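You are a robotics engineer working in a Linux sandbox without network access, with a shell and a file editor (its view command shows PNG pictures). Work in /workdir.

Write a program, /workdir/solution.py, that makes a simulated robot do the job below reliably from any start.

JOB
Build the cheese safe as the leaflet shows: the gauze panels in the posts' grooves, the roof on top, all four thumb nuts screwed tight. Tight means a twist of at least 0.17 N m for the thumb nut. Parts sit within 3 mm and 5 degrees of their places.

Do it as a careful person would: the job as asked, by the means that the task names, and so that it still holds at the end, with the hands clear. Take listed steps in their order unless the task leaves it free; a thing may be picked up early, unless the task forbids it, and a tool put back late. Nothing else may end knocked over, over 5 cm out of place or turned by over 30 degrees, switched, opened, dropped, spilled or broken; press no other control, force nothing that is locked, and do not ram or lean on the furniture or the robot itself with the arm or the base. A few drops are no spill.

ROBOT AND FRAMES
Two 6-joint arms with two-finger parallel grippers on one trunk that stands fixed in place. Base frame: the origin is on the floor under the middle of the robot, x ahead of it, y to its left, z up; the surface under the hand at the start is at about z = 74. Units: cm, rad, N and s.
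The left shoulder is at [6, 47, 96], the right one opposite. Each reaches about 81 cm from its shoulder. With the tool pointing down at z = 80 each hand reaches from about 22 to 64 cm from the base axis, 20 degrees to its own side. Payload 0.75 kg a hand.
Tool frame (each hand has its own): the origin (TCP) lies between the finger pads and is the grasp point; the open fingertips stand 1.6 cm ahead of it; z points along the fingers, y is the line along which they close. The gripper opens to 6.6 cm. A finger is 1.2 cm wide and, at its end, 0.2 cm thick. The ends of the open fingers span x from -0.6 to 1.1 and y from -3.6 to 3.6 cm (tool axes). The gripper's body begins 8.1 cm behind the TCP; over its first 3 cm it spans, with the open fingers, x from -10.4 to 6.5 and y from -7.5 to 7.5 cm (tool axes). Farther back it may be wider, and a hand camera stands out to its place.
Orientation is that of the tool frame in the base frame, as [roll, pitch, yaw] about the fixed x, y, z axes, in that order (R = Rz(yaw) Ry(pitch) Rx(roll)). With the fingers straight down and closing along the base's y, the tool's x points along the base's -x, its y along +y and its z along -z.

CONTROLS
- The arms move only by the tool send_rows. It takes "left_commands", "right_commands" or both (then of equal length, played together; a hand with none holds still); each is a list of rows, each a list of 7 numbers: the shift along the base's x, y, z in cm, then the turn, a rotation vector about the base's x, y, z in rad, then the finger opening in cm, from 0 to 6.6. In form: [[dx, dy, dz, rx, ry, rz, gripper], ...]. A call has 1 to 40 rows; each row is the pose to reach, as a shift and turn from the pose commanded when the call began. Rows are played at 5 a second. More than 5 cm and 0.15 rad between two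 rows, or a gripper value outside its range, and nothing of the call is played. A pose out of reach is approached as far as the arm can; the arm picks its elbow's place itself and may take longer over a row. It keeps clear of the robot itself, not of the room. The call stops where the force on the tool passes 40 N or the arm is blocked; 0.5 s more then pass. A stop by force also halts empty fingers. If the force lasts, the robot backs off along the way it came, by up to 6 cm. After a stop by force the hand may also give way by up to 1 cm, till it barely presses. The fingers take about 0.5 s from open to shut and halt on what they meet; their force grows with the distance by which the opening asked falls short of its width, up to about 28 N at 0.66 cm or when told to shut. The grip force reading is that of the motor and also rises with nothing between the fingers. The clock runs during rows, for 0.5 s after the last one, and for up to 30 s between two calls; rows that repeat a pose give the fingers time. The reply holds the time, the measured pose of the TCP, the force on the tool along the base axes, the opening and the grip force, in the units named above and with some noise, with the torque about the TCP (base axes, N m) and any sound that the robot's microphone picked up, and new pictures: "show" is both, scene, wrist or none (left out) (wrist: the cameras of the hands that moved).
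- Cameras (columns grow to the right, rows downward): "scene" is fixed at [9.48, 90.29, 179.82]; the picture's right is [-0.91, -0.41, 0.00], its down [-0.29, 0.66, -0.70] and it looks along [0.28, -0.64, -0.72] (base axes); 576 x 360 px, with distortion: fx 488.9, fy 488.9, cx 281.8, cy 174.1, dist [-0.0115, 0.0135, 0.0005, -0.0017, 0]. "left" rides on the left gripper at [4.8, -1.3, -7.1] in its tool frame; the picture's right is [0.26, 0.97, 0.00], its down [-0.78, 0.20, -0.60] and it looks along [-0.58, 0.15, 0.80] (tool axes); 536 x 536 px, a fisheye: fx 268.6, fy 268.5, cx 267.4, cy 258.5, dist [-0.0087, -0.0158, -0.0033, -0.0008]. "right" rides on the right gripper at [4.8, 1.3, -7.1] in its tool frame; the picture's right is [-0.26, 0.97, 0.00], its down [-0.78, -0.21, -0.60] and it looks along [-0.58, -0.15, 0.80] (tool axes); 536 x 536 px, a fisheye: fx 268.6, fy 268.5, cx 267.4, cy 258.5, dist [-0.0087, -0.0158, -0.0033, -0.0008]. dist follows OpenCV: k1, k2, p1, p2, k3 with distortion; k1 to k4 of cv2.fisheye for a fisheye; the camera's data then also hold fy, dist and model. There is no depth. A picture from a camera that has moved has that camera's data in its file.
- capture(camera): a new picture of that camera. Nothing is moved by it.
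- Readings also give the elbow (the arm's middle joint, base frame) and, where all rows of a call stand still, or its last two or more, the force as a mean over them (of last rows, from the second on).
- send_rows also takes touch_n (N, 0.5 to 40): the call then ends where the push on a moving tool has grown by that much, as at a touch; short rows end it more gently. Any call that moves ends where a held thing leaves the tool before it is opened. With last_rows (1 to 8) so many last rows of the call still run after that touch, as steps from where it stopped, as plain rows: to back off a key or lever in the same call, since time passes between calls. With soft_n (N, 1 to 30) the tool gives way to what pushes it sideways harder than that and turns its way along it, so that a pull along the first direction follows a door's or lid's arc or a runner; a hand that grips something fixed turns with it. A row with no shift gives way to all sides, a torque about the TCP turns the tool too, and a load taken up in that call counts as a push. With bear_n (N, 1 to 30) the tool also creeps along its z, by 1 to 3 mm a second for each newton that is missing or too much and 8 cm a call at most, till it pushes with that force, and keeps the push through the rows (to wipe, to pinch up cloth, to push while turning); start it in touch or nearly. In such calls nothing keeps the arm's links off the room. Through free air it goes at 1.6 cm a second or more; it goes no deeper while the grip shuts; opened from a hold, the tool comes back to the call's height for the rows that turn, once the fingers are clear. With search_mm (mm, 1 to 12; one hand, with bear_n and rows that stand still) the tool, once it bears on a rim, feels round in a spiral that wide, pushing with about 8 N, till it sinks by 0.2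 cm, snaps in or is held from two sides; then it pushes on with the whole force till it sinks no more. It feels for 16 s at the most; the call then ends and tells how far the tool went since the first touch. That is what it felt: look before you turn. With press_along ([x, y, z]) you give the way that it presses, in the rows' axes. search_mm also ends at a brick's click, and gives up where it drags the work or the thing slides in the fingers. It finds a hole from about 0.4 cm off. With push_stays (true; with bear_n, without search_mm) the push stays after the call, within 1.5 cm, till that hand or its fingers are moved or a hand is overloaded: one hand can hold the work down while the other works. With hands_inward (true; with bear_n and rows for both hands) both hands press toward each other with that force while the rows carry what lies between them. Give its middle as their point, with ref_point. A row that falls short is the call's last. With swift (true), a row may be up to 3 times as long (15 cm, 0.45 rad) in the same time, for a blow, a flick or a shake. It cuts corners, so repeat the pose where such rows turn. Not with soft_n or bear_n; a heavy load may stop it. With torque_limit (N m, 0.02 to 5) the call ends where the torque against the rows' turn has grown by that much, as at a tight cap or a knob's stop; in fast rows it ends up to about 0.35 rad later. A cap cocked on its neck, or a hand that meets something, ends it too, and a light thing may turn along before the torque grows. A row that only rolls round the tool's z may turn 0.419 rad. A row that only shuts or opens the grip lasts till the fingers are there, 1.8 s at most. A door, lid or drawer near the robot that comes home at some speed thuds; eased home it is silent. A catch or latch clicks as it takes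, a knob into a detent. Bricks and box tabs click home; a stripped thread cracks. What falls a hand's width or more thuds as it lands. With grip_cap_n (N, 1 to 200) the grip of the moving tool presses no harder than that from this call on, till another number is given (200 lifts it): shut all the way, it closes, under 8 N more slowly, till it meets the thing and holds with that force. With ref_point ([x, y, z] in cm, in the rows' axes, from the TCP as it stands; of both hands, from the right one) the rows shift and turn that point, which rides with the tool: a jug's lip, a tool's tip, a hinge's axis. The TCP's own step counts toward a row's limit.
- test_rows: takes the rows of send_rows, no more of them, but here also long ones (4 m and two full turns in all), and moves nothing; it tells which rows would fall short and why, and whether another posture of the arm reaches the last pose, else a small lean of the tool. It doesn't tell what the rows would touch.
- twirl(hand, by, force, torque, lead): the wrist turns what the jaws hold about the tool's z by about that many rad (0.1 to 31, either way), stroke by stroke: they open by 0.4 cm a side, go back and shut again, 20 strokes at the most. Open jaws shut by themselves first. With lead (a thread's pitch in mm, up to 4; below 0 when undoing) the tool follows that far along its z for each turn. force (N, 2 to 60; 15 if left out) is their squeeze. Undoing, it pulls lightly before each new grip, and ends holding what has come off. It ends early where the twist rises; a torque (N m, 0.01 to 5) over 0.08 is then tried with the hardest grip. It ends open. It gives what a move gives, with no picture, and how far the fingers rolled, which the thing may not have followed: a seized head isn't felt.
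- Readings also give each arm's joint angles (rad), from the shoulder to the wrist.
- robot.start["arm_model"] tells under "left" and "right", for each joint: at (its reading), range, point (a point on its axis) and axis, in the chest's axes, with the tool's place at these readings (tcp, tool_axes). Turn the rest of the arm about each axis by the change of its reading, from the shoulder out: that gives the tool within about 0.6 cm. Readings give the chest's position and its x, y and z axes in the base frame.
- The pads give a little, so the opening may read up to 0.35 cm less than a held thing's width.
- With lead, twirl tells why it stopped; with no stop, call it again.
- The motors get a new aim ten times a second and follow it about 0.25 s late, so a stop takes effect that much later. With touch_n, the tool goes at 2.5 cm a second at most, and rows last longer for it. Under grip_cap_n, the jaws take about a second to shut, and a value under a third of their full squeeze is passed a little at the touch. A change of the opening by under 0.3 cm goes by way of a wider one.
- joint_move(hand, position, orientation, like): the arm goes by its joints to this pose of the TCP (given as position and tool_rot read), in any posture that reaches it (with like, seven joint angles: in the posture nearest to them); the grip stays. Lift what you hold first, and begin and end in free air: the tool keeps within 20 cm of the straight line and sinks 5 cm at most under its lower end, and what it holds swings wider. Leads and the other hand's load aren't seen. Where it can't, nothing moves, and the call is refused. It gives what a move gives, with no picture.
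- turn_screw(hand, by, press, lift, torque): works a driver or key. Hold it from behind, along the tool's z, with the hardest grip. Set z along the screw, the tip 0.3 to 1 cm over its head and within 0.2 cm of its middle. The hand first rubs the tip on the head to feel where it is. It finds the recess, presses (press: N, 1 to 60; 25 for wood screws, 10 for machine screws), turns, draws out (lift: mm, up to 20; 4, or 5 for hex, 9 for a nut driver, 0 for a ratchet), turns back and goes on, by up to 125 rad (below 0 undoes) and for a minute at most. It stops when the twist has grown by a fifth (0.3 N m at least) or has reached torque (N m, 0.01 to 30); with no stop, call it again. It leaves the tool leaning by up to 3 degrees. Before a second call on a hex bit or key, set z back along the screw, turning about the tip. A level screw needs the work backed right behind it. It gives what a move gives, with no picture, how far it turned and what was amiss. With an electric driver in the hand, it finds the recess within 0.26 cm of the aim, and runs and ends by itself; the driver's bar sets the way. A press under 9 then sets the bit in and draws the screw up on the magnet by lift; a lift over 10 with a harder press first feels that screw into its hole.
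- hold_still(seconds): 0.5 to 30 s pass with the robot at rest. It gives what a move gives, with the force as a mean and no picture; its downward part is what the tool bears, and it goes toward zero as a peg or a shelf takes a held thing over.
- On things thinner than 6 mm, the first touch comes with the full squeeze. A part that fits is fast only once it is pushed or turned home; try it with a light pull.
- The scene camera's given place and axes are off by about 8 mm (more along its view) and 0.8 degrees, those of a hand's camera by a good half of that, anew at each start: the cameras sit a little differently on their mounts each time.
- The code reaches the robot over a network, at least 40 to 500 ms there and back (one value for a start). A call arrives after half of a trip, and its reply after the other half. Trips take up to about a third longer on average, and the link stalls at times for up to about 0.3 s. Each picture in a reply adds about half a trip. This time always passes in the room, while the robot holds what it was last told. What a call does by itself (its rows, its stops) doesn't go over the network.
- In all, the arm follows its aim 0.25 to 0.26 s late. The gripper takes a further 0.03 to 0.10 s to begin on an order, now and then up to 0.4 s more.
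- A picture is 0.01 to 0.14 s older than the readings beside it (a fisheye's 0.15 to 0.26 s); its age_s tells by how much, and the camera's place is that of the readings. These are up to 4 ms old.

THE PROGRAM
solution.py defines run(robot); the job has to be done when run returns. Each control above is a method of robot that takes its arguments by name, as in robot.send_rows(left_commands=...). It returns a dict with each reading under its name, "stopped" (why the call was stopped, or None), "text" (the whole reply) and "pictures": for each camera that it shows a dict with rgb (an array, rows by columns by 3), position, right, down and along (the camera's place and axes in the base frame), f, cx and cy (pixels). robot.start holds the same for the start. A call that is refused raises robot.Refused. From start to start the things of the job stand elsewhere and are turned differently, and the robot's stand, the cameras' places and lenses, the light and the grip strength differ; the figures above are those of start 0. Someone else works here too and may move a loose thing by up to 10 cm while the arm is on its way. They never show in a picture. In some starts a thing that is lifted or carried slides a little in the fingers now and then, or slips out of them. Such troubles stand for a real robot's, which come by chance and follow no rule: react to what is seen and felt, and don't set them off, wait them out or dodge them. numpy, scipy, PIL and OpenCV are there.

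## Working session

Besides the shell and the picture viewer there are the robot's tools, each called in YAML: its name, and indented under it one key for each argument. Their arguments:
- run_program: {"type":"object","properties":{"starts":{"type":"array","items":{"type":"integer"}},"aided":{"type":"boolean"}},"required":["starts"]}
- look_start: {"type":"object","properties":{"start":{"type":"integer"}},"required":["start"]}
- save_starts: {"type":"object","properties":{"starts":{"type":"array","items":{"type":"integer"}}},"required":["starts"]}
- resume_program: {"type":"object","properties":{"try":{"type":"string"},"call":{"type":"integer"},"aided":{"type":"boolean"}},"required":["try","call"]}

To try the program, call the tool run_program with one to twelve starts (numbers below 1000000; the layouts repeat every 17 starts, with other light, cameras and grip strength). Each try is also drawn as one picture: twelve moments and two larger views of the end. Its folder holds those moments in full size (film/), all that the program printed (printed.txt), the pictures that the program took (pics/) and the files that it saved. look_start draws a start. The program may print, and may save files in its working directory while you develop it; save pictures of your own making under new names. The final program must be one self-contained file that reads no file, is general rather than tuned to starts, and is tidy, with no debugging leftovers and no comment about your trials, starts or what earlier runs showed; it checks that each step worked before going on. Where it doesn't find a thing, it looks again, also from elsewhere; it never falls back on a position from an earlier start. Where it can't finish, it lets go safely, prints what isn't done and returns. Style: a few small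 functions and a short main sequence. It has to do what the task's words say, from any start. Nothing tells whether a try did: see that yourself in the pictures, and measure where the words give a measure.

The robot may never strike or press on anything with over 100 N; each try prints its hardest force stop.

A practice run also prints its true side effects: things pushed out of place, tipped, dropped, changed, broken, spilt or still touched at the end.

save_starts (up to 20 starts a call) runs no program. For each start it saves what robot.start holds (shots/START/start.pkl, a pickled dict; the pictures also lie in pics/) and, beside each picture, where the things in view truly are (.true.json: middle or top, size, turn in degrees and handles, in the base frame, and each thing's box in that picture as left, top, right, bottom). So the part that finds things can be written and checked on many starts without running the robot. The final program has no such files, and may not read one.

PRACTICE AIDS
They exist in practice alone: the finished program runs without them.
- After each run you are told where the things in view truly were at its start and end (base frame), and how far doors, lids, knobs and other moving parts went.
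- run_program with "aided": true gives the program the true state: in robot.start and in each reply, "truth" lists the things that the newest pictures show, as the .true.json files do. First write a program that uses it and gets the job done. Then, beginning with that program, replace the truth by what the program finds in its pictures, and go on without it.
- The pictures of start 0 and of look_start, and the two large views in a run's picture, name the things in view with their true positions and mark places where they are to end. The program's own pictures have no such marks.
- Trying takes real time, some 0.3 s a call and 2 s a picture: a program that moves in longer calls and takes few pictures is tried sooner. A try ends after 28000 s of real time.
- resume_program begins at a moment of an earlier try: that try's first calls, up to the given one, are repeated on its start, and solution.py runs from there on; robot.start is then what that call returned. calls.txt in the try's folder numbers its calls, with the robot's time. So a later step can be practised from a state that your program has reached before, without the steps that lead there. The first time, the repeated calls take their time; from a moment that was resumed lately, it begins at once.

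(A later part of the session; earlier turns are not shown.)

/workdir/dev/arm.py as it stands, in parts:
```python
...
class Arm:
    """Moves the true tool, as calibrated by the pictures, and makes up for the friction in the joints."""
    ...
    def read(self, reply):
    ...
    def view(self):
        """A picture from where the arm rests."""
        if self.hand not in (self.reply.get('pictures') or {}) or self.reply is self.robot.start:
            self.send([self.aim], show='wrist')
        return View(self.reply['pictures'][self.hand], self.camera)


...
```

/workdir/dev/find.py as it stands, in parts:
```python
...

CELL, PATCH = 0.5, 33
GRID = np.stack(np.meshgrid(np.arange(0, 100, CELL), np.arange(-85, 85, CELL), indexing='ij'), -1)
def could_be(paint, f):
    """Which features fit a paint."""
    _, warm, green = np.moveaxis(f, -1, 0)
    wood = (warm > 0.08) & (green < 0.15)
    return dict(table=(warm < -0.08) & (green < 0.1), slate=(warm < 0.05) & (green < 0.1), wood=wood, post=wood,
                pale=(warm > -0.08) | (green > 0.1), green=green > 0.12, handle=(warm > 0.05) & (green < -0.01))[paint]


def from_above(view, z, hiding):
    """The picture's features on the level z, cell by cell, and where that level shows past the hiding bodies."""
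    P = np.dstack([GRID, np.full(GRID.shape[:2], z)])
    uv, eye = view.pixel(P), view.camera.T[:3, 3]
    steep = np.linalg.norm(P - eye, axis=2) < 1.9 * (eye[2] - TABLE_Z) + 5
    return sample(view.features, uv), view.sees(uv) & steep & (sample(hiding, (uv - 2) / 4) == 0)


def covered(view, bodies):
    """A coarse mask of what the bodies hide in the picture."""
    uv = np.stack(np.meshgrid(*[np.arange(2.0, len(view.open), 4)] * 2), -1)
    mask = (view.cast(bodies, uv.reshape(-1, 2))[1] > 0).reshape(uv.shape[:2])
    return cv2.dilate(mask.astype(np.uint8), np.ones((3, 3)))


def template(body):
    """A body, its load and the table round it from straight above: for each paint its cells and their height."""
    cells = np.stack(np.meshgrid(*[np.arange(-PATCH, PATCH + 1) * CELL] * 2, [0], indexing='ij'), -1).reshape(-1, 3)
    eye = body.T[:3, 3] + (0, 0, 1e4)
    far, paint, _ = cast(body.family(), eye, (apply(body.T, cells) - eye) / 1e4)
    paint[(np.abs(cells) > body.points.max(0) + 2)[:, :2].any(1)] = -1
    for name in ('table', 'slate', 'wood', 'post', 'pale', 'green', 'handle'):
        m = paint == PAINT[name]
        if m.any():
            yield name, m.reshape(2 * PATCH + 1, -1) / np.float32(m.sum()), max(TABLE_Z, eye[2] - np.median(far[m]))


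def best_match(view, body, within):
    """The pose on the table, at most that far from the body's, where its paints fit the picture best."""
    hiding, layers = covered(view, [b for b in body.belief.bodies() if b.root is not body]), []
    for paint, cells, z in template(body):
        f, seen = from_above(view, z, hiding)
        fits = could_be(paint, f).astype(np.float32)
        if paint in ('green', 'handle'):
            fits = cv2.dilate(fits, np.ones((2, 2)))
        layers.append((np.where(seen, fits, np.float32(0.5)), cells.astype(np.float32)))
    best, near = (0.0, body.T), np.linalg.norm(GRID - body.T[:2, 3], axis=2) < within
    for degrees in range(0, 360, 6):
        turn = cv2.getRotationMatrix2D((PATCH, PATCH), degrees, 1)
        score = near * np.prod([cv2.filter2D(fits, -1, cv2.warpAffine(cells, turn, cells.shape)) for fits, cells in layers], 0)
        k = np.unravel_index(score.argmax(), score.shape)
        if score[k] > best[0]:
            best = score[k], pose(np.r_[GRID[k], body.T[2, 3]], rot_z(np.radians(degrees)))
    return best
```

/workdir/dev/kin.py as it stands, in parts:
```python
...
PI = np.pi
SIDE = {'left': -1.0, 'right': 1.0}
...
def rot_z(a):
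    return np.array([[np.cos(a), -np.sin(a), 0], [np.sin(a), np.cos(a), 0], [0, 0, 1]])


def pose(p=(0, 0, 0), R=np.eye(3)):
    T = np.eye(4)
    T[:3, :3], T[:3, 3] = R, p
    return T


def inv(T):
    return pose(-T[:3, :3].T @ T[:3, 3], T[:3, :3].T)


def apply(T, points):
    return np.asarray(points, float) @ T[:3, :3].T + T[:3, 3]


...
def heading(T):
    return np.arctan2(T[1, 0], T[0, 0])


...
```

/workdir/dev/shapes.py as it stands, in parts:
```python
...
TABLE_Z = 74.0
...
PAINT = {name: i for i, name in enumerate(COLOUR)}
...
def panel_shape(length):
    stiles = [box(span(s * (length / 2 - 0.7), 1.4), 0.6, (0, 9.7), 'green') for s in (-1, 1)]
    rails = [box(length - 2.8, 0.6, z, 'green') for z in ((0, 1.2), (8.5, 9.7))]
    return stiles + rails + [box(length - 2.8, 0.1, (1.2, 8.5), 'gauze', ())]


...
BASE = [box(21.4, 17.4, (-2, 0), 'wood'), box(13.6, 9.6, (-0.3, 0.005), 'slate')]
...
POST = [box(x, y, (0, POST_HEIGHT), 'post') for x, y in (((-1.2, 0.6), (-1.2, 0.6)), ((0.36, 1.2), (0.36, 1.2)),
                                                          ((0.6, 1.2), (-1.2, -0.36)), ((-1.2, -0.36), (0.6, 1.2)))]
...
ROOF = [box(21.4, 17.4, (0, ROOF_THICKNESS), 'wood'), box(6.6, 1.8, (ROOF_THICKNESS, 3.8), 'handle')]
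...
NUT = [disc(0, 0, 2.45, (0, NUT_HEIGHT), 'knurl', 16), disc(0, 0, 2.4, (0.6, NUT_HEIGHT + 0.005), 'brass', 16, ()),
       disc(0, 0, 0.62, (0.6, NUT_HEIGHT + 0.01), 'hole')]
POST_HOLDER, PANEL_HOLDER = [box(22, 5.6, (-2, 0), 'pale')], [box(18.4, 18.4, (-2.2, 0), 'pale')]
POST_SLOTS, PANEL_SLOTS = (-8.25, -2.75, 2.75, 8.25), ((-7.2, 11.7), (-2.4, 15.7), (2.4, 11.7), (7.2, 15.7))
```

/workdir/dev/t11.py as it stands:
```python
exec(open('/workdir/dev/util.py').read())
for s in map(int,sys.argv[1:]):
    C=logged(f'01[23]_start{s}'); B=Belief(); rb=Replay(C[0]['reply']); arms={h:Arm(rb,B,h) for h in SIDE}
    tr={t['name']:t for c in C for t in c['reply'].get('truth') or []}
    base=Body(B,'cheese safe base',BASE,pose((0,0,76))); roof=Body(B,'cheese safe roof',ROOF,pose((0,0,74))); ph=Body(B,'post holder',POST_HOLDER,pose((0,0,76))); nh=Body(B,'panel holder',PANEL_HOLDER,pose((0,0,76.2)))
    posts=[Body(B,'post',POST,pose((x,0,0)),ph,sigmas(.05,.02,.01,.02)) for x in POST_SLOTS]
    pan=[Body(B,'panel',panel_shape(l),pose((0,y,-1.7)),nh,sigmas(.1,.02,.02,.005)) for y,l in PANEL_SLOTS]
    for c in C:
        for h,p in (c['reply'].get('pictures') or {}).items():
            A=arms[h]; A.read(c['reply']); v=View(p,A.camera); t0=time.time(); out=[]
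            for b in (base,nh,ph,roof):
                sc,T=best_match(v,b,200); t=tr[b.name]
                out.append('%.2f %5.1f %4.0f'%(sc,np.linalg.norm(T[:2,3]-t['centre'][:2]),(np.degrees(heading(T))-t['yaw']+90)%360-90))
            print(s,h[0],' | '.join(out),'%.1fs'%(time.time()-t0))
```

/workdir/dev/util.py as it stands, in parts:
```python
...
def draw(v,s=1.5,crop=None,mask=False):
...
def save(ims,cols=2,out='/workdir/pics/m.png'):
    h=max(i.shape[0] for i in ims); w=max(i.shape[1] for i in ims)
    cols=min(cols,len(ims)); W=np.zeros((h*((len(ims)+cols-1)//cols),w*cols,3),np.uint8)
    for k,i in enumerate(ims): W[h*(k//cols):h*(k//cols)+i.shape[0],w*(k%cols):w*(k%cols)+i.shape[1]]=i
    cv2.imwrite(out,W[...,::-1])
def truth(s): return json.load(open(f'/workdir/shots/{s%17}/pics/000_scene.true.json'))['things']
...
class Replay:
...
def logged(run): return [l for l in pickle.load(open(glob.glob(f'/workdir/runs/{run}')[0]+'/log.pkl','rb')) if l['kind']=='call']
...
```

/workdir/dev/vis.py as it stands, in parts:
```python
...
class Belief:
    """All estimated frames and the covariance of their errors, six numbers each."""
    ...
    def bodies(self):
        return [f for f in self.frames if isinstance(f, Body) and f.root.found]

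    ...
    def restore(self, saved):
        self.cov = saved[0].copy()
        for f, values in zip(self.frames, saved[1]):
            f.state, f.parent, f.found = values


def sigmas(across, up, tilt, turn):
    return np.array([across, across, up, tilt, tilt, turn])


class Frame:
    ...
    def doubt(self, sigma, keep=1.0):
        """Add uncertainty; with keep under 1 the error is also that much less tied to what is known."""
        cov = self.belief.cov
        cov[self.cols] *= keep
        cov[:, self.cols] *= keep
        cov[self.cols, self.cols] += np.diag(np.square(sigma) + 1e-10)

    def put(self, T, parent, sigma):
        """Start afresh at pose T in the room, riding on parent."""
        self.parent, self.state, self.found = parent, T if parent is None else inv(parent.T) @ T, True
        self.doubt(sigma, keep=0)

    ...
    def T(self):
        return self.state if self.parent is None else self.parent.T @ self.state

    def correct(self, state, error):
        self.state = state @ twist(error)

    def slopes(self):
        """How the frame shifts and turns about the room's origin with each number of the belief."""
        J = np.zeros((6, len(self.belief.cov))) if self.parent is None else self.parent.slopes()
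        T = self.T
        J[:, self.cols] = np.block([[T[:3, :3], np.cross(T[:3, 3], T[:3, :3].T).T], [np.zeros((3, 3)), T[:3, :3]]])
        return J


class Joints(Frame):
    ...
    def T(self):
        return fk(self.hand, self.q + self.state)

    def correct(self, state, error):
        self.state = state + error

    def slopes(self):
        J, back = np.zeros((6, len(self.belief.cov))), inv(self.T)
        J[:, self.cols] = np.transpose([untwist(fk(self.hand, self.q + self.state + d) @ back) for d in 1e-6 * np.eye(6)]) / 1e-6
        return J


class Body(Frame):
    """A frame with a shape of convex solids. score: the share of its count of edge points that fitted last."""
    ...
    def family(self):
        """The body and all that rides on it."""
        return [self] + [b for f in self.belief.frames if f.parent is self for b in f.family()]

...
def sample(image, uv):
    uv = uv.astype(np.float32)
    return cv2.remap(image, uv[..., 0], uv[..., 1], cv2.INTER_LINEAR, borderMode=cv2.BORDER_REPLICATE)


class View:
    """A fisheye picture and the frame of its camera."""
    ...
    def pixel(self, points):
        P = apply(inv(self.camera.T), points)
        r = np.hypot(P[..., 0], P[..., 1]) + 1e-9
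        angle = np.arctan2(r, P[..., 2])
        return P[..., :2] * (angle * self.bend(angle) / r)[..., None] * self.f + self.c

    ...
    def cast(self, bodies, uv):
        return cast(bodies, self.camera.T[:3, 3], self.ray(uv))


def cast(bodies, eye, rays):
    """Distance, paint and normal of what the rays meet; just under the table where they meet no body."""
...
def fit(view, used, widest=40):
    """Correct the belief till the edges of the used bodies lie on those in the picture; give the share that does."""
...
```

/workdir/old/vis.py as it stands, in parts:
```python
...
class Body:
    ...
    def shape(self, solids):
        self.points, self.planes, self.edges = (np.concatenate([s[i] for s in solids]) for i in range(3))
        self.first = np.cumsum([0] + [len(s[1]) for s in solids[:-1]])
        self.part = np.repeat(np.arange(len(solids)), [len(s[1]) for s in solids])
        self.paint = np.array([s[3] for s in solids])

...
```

View /workdir/pics/m.png

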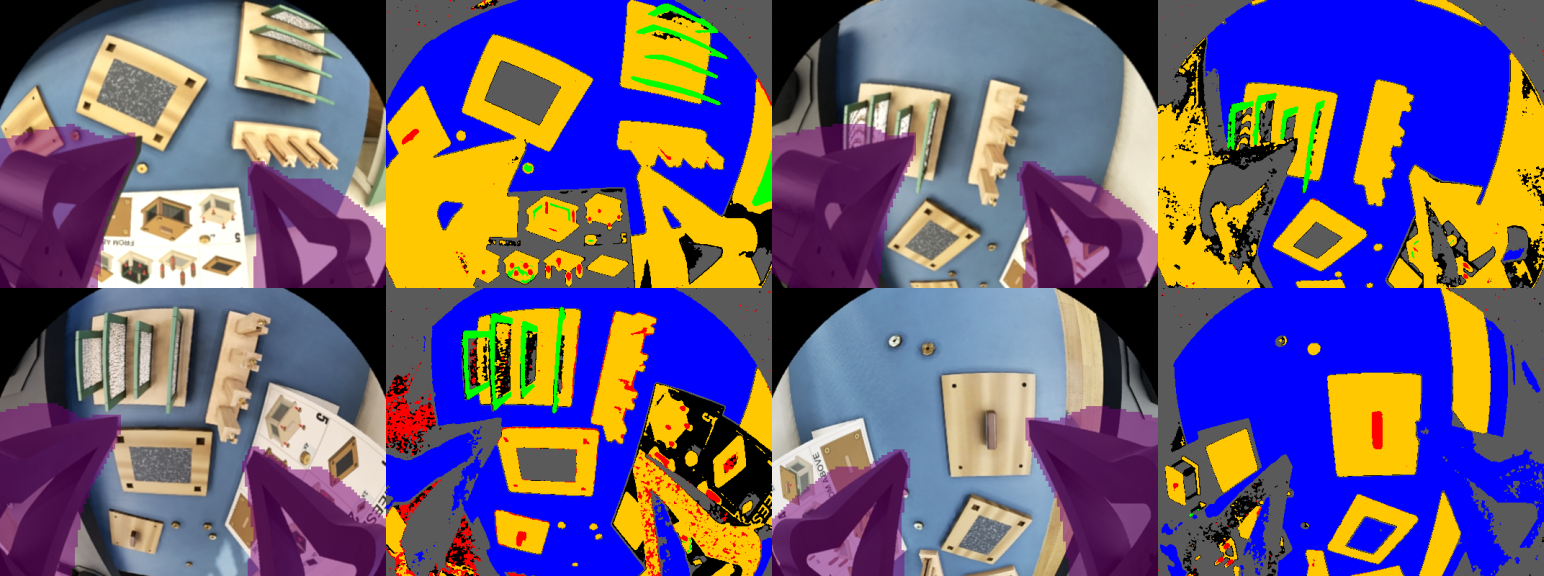

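```bash
cd /workdir; python3 - <<'E'
p='dev/find.py'; s=open(p).read()
i=s.index('def template(')
s=s[:i]+'''def template(body):
    """A body, its load and the table round it from straight above: for each paint some points and their height."""
    size, eye = body.points.max(0) + 2, body.T[:3, 3] + (0, 0, 1e4)
    points = np.random.default_rng(0).uniform(-1, 1, (2500, 3)) * size * (1, 1, 0)
    far, paint, _ = cast(body.family(), eye, (apply(body.T, points) - eye) / 1e4)
    for name in ('table', 'slate', 'wood', 'post', 'pale', 'green', 'handle'):
        m = paint == PAINT[name]
        if m.sum() > 15:
            yield name, points[m][:120, :2], max(TABLE_Z, eye[2] - np.median(far[m]))


def best_match(view, body, within):
    """The pose on the table, at most that far from the body's, where its paints fit the picture best."""
    hiding, layers = covered(view, [b for b in body.belief.bodies() if b.root is not body]), []
    for paint, points, z in template(body):
        f, seen = from_above(view, z, hiding)
        fits = cv2.dilate(could_be(paint, f).astype(np.uint8), np.ones((2, 2) if paint in ('green', 'handle') else (1, 1)))
        layers.append((np.pad(np.where(seen, 2 * fits, 0), PATCH), np.pad(~seen, PATCH, constant_values=1), points))
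    best, near = (0.0, body.T), np.linalg.norm(GRID - body.T[:2, 3], axis=2) < within
    for yaw in np.radians(np.arange(0, 360, 6)):
        score = near.astype(np.float32)
        for fits, unseen, points in layers:
            value, cells = fits + unseen, np.round(points @ rot_z(yaw)[:2, :2].T / CELL).astype(int) + PATCH
            score *= sum(value[i:i + near.shape[0], j:j + near.shape[1]] for i, j in cells) / np.float32(2 * len(cells))
        k = np.unravel_index(score.argmax(), score.shape)
        if score[k] > best[0]:
            best = score[k], pose(np.r_[GRID[k], body.T[2, 3]], rot_z(yaw))
    return best
'''
s=s.replace("CELL, PATCH = 0.5, 33","CELL, PATCH = 0.5, 36")
open(p,'w').write(s)
E
python3 dev/t11.py 35 39; cat > /tmp/a.py <<'E'
exec(open('/workdir/dev/util.py').read())
B=Belief(); base=Body(B,'cheese safe base',BASE,pose((0,0,76)))
for n,p,z in template(base): print(n,len(p),z,np.abs(p).max(0),np.abs(p).max(1).min())
E
python3 /tmp/a.py
```

```text
35 l 0.56   0.4  182 | 0.50   1.6    5 | 0.60   2.6  182 | 0.22 103.4  -10 1.2s
35 l 0.34  30.2   32 | 0.44  38.9  203 | 0.70   1.3  182 | 0.19 104.7  -16 1.2s
35 l 0.45   2.4   -4 | 0.41   1.7   -1 | 0.62   0.9  182 | 0.21  93.8  266 1.1s
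35 l 0.56   1.0    2 | 0.59  35.1  203 | 0.47  41.8   14 | 0.22  70.0  134 1.1s
35 r 0.49   1.6  176 | 0.22 105.2  113 | 0.59  41.2  188 | 0.74   1.7  182 1.2s
35 r 0.29  36.7  212 | 0.18 110.7  -79 | 0.53  39.6  188 | 0.40   3.0    2 1.2s
35 r 0.40   3.4  182 | 0.24  79.3  107 | 0.54  38.8  188 | 0.61   1.0    2 1.2s
35 r 0.39   2.1    2 | 0.23  55.4  119 | 0.48  57.0    2 | 0.64   0.6  188 1.2s
39 l 0.48   1.2  178 | 0.48   1.3  179 | 0.47   2.6  189 | 0.25  60.6  170 1.2s
39 l 0.31  33.2  118 | 0.40  41.9  179 | 0.61   1.5  183 | 0.20  59.3  194 1.1s
39 l 0.50   0.8  178 | 0.50   1.4   -1 | 0.48  46.6    9 | 0.22  52.2  146 1.1s
39 l 0.48   1.0  178 | 0.56  41.8  167 | 0.52  48.4    3 | 0.20  83.9  -82 1.1s
39 r 0.57   2.1  178 | 0.26   2.3  179 | 0.49  54.0  183 | 0.85   1.8  182 1.1s
39 r 0.28  30.7  190 | 0.21  44.7  251 | 0.50  36.3  183 | 0.60   0.7  182 1.1s
39 r 0.45   2.7   -2 | 0.28   2.4   -1 | 0.59   1.0  177 | 0.72   1.4  182 1.1s
39 r 0.57   2.2   -2 | 0.19  44.7  -43 | 0.52  75.1    3 | 0.75   2.1    2 1.1s
table 120 74.0 [12.695 10.618] 8.760042204705883
slate 120 76.00499999000021 [6.792 4.759] 0.27839616460483624
wood 120 75.99999999000102 [10.573  8.692] 4.8396292899694755
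```

```bash
cd /workdir; cat > /tmp/a.py <<'E'
exec(open('/workdir/dev/util.py').read())
ims=[]
for s,k in ((35,0),(39,4),(43,2)):
    C=[c for c in logged(f'01[23]_start{s}')]; B=Belief(); rb=Replay(C[0]['reply']); arms={h:Arm(rb,B,h) for h in SIDE}
    c=[c for c in C if c['reply'].get('pictures')][k]
    base=Body(B,'cheese safe base',BASE,pose((0,0,76)))
    for h,p in c['reply']['pictures'].items():
        A=arms[h]; A.read(c['reply']); v=View(p,A.camera)
        sc,T=best_match(v,base,200); m=covered(v,B.bodies())
        f,seen=from_above(v,76,m); uv=v.pixel(np.dstack([GRID,np.full(GRID.shape[:2],76)])); im=sample(v.rgb,uv); im[~seen]*=.4
        im=cv2.resize(im.astype(np.uint8),None,fx=4,fy=4)
        for n,P,z in template(base):
            f,seen=from_above(v,z,m); Q=apply(T,np.c_[P,0*P[:,0]]); ij=np.round((Q[:,:2]-GRID[0,0])/CELL).astype(int); ok=could_be(n,f)[ij[:,0],ij[:,1]]; print(n,ok.mean(),seen[ij[:,0],ij[:,1]].mean())
            for (i,j),o in zip(ij,ok): cv2.circle(im,(4*j+2,4*i+2),2,(0,255,0) if o else (255,0,0),-1)
        ims.append(im[100:600,450:950])
save(ims,3)
E
python3 /tmp/a.py
```

```text
table 0.6916666666666667 0.975
slate 0.8416666666666667 1.0
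wood 0.975 0.9916666666666667
table 0.6416666666666667 0.8583333333333333
slate 0.95 0.9
wood 0.8416666666666667 0.8333333333333334
table 0.8166666666666667 0.775
slate 0.7583333333333333 1.0
wood 0.8583333333333333 0.7916666666666666
```

View /workdir/pics/m.png

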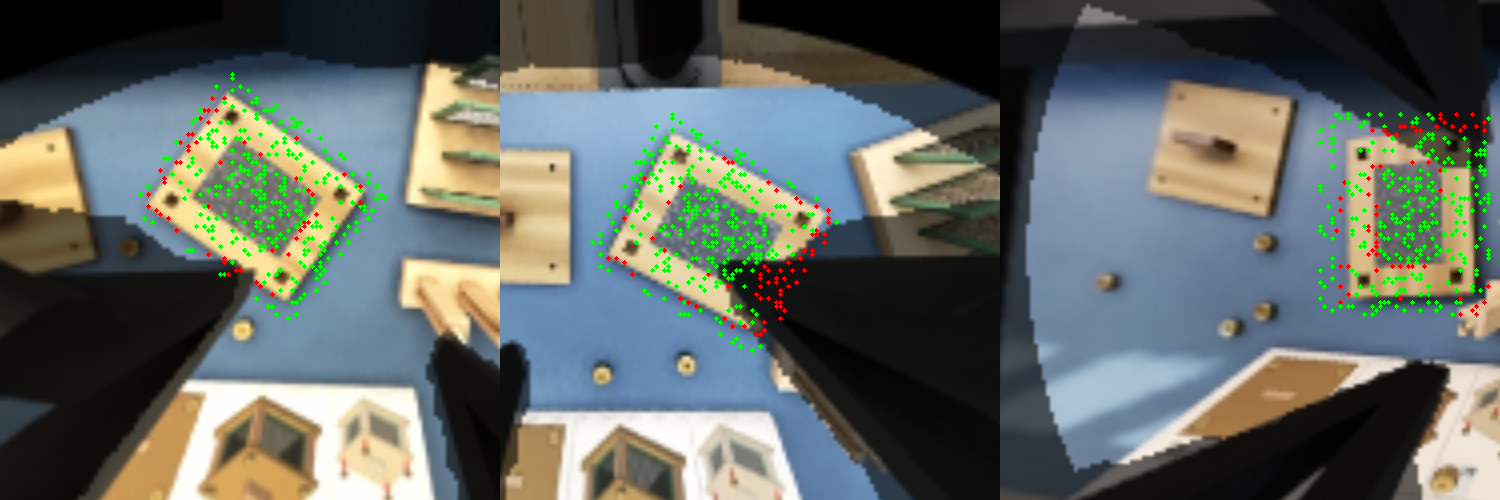

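```bash
cd /workdir; python3 - <<'E'
p='dev/find.py'; s=open(p).read()
s=s.replace("size, eye = body.points.max(0) + 2,","size, eye = body.points.max(0) + 3,")
s=s.replace("""    for name in ('table', 'slate', 'wood', 'post', 'pale', 'green', 'handle'):
        m = paint == PAINT[name]
        if m.sum() > 15:
            yield name, points[m][:120, :2],""","""    for name in ('table', 'slate', 'wood', 'post', 'pale', 'green', 'handle'):
        m = (paint == PAINT[name]) & ((name != 'table') | (np.abs(points) > size - 2).any(1))
        if m.sum() > 15:
            yield name, points[m][:80, :2],""")
s=s.replace("np.ones((2, 2) if paint in ('green', 'handle') else (1, 1)))","np.ones((3, 3)))")
s=s.replace("""        layers.append((np.pad(np.where(seen, 2 * fits, 0), PATCH), np.pad(~seen, PATCH, constant_values=1), points))
""","""        layers.append((np.pad(np.where(seen, 3 * fits, 1), PATCH), points))
""")
s=s.replace("""        for fits, unseen, points in layers:
            value, cells = fits + unseen, np.round""","""        for value, points in layers:
            cells = np.round""").replace("np.float32(2 * len(cells))","np.float32(3 * len(cells))")
open(p,'w').write(s)
E
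python3 dev/t11.py 34 35 39 43
```

```text
34 l 0.82   2.0   -1 | 0.79   1.7  179 | 0.69  36.2  172 | 0.49  63.6  -13 0.8s
34 l 0.66   1.5   -1 | 0.56   1.4   -1 | 0.76   1.0  190 | 0.51  74.8   -1 0.8s
34 l 0.61   1.2   -1 | 0.96   1.8   -1 | 0.68  19.2   64 | 0.52   4.4  179 0.8s
34 l 0.45   2.5   -1 | 0.61   1.4  179 | 0.60  39.5  -20 | 0.40  61.0   11 0.8s
34 r 0.47   2.8  179 | 0.13 105.5   95 | 0.78  34.6  -74 | 0.99   2.4   -1 0.8s
34 r 0.39  15.1   -7 | 0.15  57.5  257 | 0.60  36.2  106 | 0.79   0.7   -1 0.8s
34 r 0.83   1.4  179 | 0.14   7.8  -13 | 0.80  26.3  100 | 1.00   1.1  179 0.9s
34 r 0.37  19.5  -37 | 0.14  37.1  -61 | 0.60  89.5  -20 | 0.44  41.9   83 0.9s
35 l 0.95   0.5  182 | 0.60   2.1    5 | 0.78   2.4  182 | 0.37  64.2  152 0.9s
35 l 0.43  30.7   38 | 0.46  40.1  203 | 0.99   1.3    2 | 0.26  62.9  182 0.9s
35 l 0.84   3.8  182 | 0.42   1.7  179 | 0.94   0.8  182 | 0.21  60.8   74 0.9s
35 l 0.83   1.2  182 | 0.85   1.4   -1 | 0.65  32.1  158 | 0.16  50.4   80 0.9s
35 r 0.76   1.9  182 | 0.13 103.8  113 | 0.76  65.3  200 | 1.00   1.3  182 0.8s
35 r 0.35  37.4  206 | 0.16  56.3  185 | 0.67  42.1  194 | 0.41   2.7    2 0.9s
35 r 0.69   4.7    2 | 0.13  21.3  -43 | 0.75  61.8   20 | 0.89   1.3    2 0.9s
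35 r 0.46   1.7    2 | 0.14  30.6  -25 | 0.68  64.7  200 | 0.92   0.4  182 0.8s
39 l 0.63   1.5  178 | 0.93   1.6   -1 | 0.67  21.8  -69 | 0.29  52.6  -34 0.8s
39 l 0.43  33.6  -62 | 0.44  46.0  -25 | 0.89   1.5  183 | 0.38  61.3  116 0.8s
39 l 0.90   0.5  184 | 0.79   0.3   -1 | 0.62  20.7    3 | 0.28  40.9  242 0.8s
39 l 0.50   1.5  178 | 0.70   2.3  179 | 0.66  20.4  249 | 0.15  45.4   26 0.8s
39 r 0.75   2.6   -2 | 0.15   2.8  179 | 0.69  29.9  159 | 1.00   2.5    2 0.8s
39 r 0.33  13.8    4 | 0.14  45.9  245 | 0.60  36.2  189 | 0.57   0.7  182 0.8s
39 r 0.81   4.1   -2 | 0.35   7.7  167 | 0.78  49.8    9 | 0.97   1.4  182 0.8s
39 r 0.67   2.1   -2 | 0.11  68.4   71 | 0.66  76.6   -3 | 0.81   2.5    2 0.8s
43 l 0.98   3.3   -0 | 0.50   2.9  178 | 0.68  26.0  194 | 0.75   5.5   -4 0.8s
43 l 0.44  30.3   84 | 0.17   3.9   94 | 0.93   4.4   -4 | 0.45  79.5   14 0.9s
43 l 0.65   5.2  174 | 0.91   4.2   -2 | 0.83   3.5  176 | 0.76  14.2  -10 0.9s
43 l 0.68   4.4   -6 | 0.60   5.4  178 | 0.71  12.4  -82 | 0.35  63.3  194 0.9s
43 r 0.38   2.0  -12 | 0.13  26.1  262 | 0.63  31.5   -4 | 0.90   0.6    2 0.8s
43 r 0.28  33.0  234 | 0.13  96.3  244 | 0.47  43.7  -76 | 0.35  53.8   62 0.9s
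43 r 0.80   3.3   -6 | 0.16  26.8  -80 | 0.86  29.9  266 | 0.61   1.5    2 0.9s
43 r 0.35  35.9  240 | 0.11  47.8  -20 | 0.65  59.7  164 | 1.00   0.6  176 0.9s
```

```bash
cd /workdir; cat >> dev/find.py <<'E'


def nut_spots(view, z):
    """Places on the level z, likeliest first, where a small round patch stands out from an even ground."""
    f, seen = from_above(view, z + 0.8, covered(view, view.camera.belief.bodies() if z == TABLE_Z else view.camera.fingers))
    ground = cv2.medianBlur(np.clip(100 * (f - (3, 0, 0)) + 128, 0, 255).astype(np.uint8), 13) / 100 + (1.72, -1.28, -1.28)
    odd = np.minimum(np.linalg.norm(f - ground, axis=2) / 0.2, 1)
    r = np.hypot(*np.mgrid[-6:7, -6:7]) * CELL
    inside, ring = (lambda a, m=m: cv2.filter2D(a.astype(np.float32), -1, m / m.sum()) for m in (r < 1.2, (r > 2.1) & (r < 3.1)))
    score = (inside(odd * seen) - 1.5 * ring(odd * seen) / (ring(seen) + 0.01)) * (ring(seen) > 0.4)
    score *= could_be('table' if z == TABLE_Z else 'wood', ground)
    peaks = np.argwhere((score > 0.4) & (score == cv2.dilate(score, np.ones((7, 7)))))
    return [(score[i, j], pose(np.r_[GRID[i, j], z])) for i, j in sorted(peaks, key=lambda k: -score[k[0], k[1]])]


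def lock(view, bodies, enough=0.3, widest=40):
    """Fit the bodies; undo the fit unless enough of their edges agree."""
    belief = view.camera.belief
    saved = belief.save()
    if fit(view, bodies, widest) < enough:
        belief.restore(saved)
        return False
    return True


def nudge(view, body, T):
    """Take it that the body shows at T: the camera was off if it can have been by so much, else the body is new there."""
    belief, p = body.belief, body.T[:3, 3]
    J = body.slopes() - view.camera.slopes()
    J = np.r_[(J[:3] + np.cross(J[3:].T, p).T)[:2], J[5:]]
    miss = np.r_[(T[:3, 3] - p)[:2], heading(T @ inv(body.T))]
    pull = np.linalg.solve(J @ belief.cov @ J.T + np.diag([0.5, 0.5, 0.1]) ** 2, miss)
    if body.found and miss @ pull < 12:
        body.doubt(sigmas(0.3, 0, 0, 0.03))
        for frame in belief.frames:
            frame.correct(frame.state, belief.cov[frame.cols] @ J.T @ pull)
    else:
        body.put(T, None, LOOSE)


def search(view, body, within):
    """Find a thing that stands on the table by its paints, then fit it either way round."""
    belief = body.belief
    likeness, T = best_match(view, body, within)
    if likeness < 0.58:
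        return False
    T = T if np.cos(heading(T @ inv(body.T))) > 0 else T @ pose(R=rot_z(PI))
    saved, results = belief.save(), []
    for turn, handicap in ((0, 0), (PI, 0.05)):
        nudge(view, body, T @ pose(R=rot_z(turn)))
        results.append((fit(view, body.family(), 16) - handicap, belief.save()))
        belief.restore(saved)
    score, state = max(results, key=lambda r: r[0])
    note('search', body, likeness, [r[0] for r in results])  # DEV
    if score > 0.45:
        belief.restore(state)
    return score > 0.45
E
sed -i 's/^CELL, PATCH = 0.5, 36/CELL, PATCH = 0.5, 36\nLOOSE = sigmas(4, 0.02, 0.001, 0.2)/' dev/find.py
cat > dev/t14.py <<'E'
exec(open('/workdir/dev/util.py').read())
def note(k,*a):
    if k=='search': print('    search',a[0].name,'%.2f'%a[1],np.round(a[2],2))
ims=[]
for s in map(int,sys.argv[1:]):
    C=logged(f'01[23]_start{s}'); B=Belief(); rb=Replay(C[0]['reply']); arms={h:Arm(rb,B,h) for h in SIDE}
    tr={t['name']:t for c in C for t in c['reply'].get('truth') or []}; tn=np.array([t['centre'] for t in truth(s) if 'nut' in t['name']])
    base=Body(B,'cheese safe base',BASE,pose((0,0,76))); roof=Body(B,'cheese safe roof',ROOF,pose((0,0,74))); ph=Body(B,'post holder',POST_HOLDER,pose((0,0,76),rot_z(-PI/2))); nh=Body(B,'panel holder',PANEL_HOLDER,pose((0,0,76.2),rot_z(-PI/2)))
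    posts=[Body(B,'post',POST,pose((x,0,0)),ph,sigmas(.05,.02,.01,.02)) for x in POST_SLOTS]
    pan=[Body(B,'panel',panel_shape(l),pose((0,y,-1.7)),nh,sigmas(.1,.02,.02,.005)) for y,l in PANEL_SLOTS]
    nuts=[Body(B,'nut',NUT) for _ in range(8)]
    for k,c in enumerate([c for c in C if c['reply'].get('pictures')]):
        if k%4==3: continue
        for h,p in c['reply']['pictures'].items():
            A=arms[h]; A.read(c['reply']); v=View(p,A.camera); t0=time.time(); out=[]
            lock(v,A.fingers)
            for b in sorted((base,nh,roof,ph),key=lambda b:not b.found):
                ok=b.found and lock(v,b.family(),.45) or search(v,b,15 if b.found else 200)
                out.append('%s:%d %.2f/%d'%(b.name[-6:],ok,b.score,b.count))
            for n in nuts:
                if n.found: ok=lock(v,[n],.3); out.append('n%d %.2f/%d'%(ok,n.score,n.count))
            for sc,T in nut_spots(v,TABLE_Z):
                n=[n for n in nuts if not n.found][0]; n.put(T,None,sigmas(4,.02,.001,0)); ok=lock(v,[n],.3,8); n.found=ok
                out.append('NEW(%.2f %.0f,%.0f d%.1f) %.2f/%d'%(sc,T[0,3],T[1,3],np.linalg.norm(tn[:,:2]-T[:2,3],axis=1).min(),n.score,n.count))
            print(s,h[0],' '.join(out),'%.1fs'%(time.time()-t0)); ims.append(draw(v,1,(0,0,536,400)))
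    for b in (base,nh,roof,ph): t=tr[b.name]; print('  ',b.name,b.found,b.T[:2,3]-t['centre'][:2],round((np.degrees(heading(b.T))-t['yaw']+90)%360-90,1))
    print('  nuts',[round(np.linalg.norm(tn[:,:2]-n.T[:2,3],axis=1).min(),1) for n in nuts if n.found])
save(ims[-6:],3)
E
python3 dev/t14.py 34 43
```

```text
    search cheese safe base 0.81 [0.83 0.77]
    search panel holder 0.78 [0.76 0.48]
    search post holder 0.62 [0.06 0.07]
34 l e base:1 0.82/236 holder:1 0.96/118 e roof:0 0.00/0 holder:0 0.34/79 NEW(0.51 63,24 d41.1) 0.08/36 2.2s
    search post holder 0.70 [0.6  0.49]
34 l e base:1 0.81/211 holder:1 0.99/101 e roof:0 0.00/0 holder:1 0.97/106 1.3s
34 l e base:1 0.94/204 holder:1 1.00/69 holder:1 0.81/98 e roof:0 0.00/0 NEW(0.67 66,-16 d0.5) 0.69/32 NEW(0.55 90,34 d56.4) 0.10/29 NEW(0.50 40,-15 d24.3) 0.30/30 NEW(0.47 54,-14 d12.2) 0.54/28 1.2s
    search cheese safe roof 0.94 [0.88 0.82]
34 r e base:1 0.95/132 holder:1 1.00/14 holder:0 0.00/0 e roof:1 0.87/238 n1 0.56/36 n0 0.03/33 n0 0.10/31 NEW(0.70 60,-44 d1.1) 0.87/38 1.6s
34 r e base:1 0.97/160 holder:0 0.00/0 e roof:1 0.83/163 holder:0 0.00/0 n1 0.63/38 n0 0.00/0 n0 0.09/32 n1 0.78/36 NEW(0.86 62,-26 d0.9) 0.92/39 NEW(0.81 70,-36 d1.1) 1.00/36 NEW(0.48 74,-6 d13.3) 0.11/37 NEW(0.46 93,-58 d32.0) 0.09/33 1.5s
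34 r e base:1 0.97/201 holder:1 0.91/67 e roof:1 0.88/246 holder:1 0.77/47 n0 0.00/0 n0 0.00/28 n0 0.14/28 n1 0.92/37 n1 0.76/29 n1 0.81/37 1.3s
   cheese safe base True [0.062 0.585] 0.6
   panel holder True [-0.455  0.385] 0.7
   cheese safe roof True [0.416 0.52 ] 180.4
   post holder True [-0.43  0.7 ] 1.4
  nuts [np.float64(0.7), np.float64(23.1), np.float64(11.6), np.float64(0.9), np.float64(0.8), np.float64(0.9)]
    search cheese safe base 0.98 [1.   0.95]
    search cheese safe roof 0.74 [0.83 0.78]
    search post holder 0.65 [0.16 0.21]
43 l e base:1 1.00/265 holder:0 0.00/0 e roof:1 0.83/188 holder:0 0.57/96 NEW(0.85 54,-5 d0.3) 0.89/38 NEW(0.77 56,-10 d0.5) 1.00/38 NEW(0.62 74,-12 d17.5) 0.06/33 NEW(0.51 24,30 d41.1) 0.22/37 NEW(0.49 74,-26 d23.5) 0.04/28 NEW(0.46 42,56 d62.4) 0.03/29 NEW(0.43 48,50 d55.2) 0.24/38 NEW(0.43 58,63 d68.2) 0.21/28 2.6s
    search post holder 0.94 [0.36 0.32]
43 l e base:1 1.00/132 e roof:0 0.00/0 holder:0 0.00/0 holder:0 0.39/95 n1 0.55/31 n0 0.00/0 NEW(0.50 62,-13 d6.1) 0.11/36 NEW(0.50 76,-18 d21.3) 0.22/36 NEW(0.46 52,62 d67.5) 0.32/37 1.6s
    search panel holder 0.90 [0.73 0.4 ]
    search post holder 0.91 [0.51 0.34]
43 l e base:1 0.97/249 e roof:1 0.92/145 holder:1 0.57/96 holder:1 0.62/114 n1 0.75/28 n1 0.85/27 n0 0.00/0 NEW(0.76 44,-6 d0.5) 0.63/30 2.0s
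43 r e base:1 0.99/112 holder:1 1.00/12 e roof:1 0.81/217 holder:0 0.00/0 n1 0.61/36 n1 0.59/37 n0 0.00/0 n1 0.90/39 NEW(0.83 52,-33 d0.8) 0.95/38 NEW(0.64 70,-4 d15.6) 0.11/36 NEW(0.57 76,-3 d21.8) 0.10/31 NEW(0.46 74,-26 d23.9) 0.05/37 NEW(0.45 62,-15 d7.6) 0.00/38 1.5s
43 r e base:0 0.00/0 holder:0 0.00/0 e roof:0 0.00/0 holder:0 0.00/0 n1 0.62/39 n1 0.87/39 n0 0.00/0 n0 0.00/0 n1 0.95/37 NEW(0.64 70,-5 d15.4) 0.14/37 NEW(0.60 62,-44 d15.3) 0.03/37 NEW(0.55 74,-28 d23.9) 0.08/38 NEW(0.54 74,-42 d24.8) 0.08/36 NEW(0.50 62,-16 d8.3) 0.00/39 NEW(0.48 59,-3 d6.1) 0.08/36 2.0s
43 r e base:1 0.96/159 holder:1 0.87/63 e roof:1 0.75/185 holder:1 1.00/42 n1 0.65/37 n1 0.79/38 n0 0.00/0 n1 0.61/38 n1 0.90/39 NEW(0.54 59,-4 d6.0) 0.08/38 NEW(0.52 73,-26 d23.3) 0.11/38 NEW(0.49 62,-45 d16.1) 0.00/37 NEW(0.48 69,-53 d27.0) 0.16/38 NEW(0.41 75,-53 d31.4) 0.14/36 1.4s
   cheese safe base True [ 0.004 -0.274] 179.8
   panel holder True [-0.241 -0.353] 0.3
   cheese safe roof True [ 0.076 -0.294] 179.7
   post holder True [-0.086 -0.218] -0.1
  nuts [np.float64(0.2), np.float64(0.2), np.float64(67.3), np.float64(0.2), np.float64(0.2)]
```

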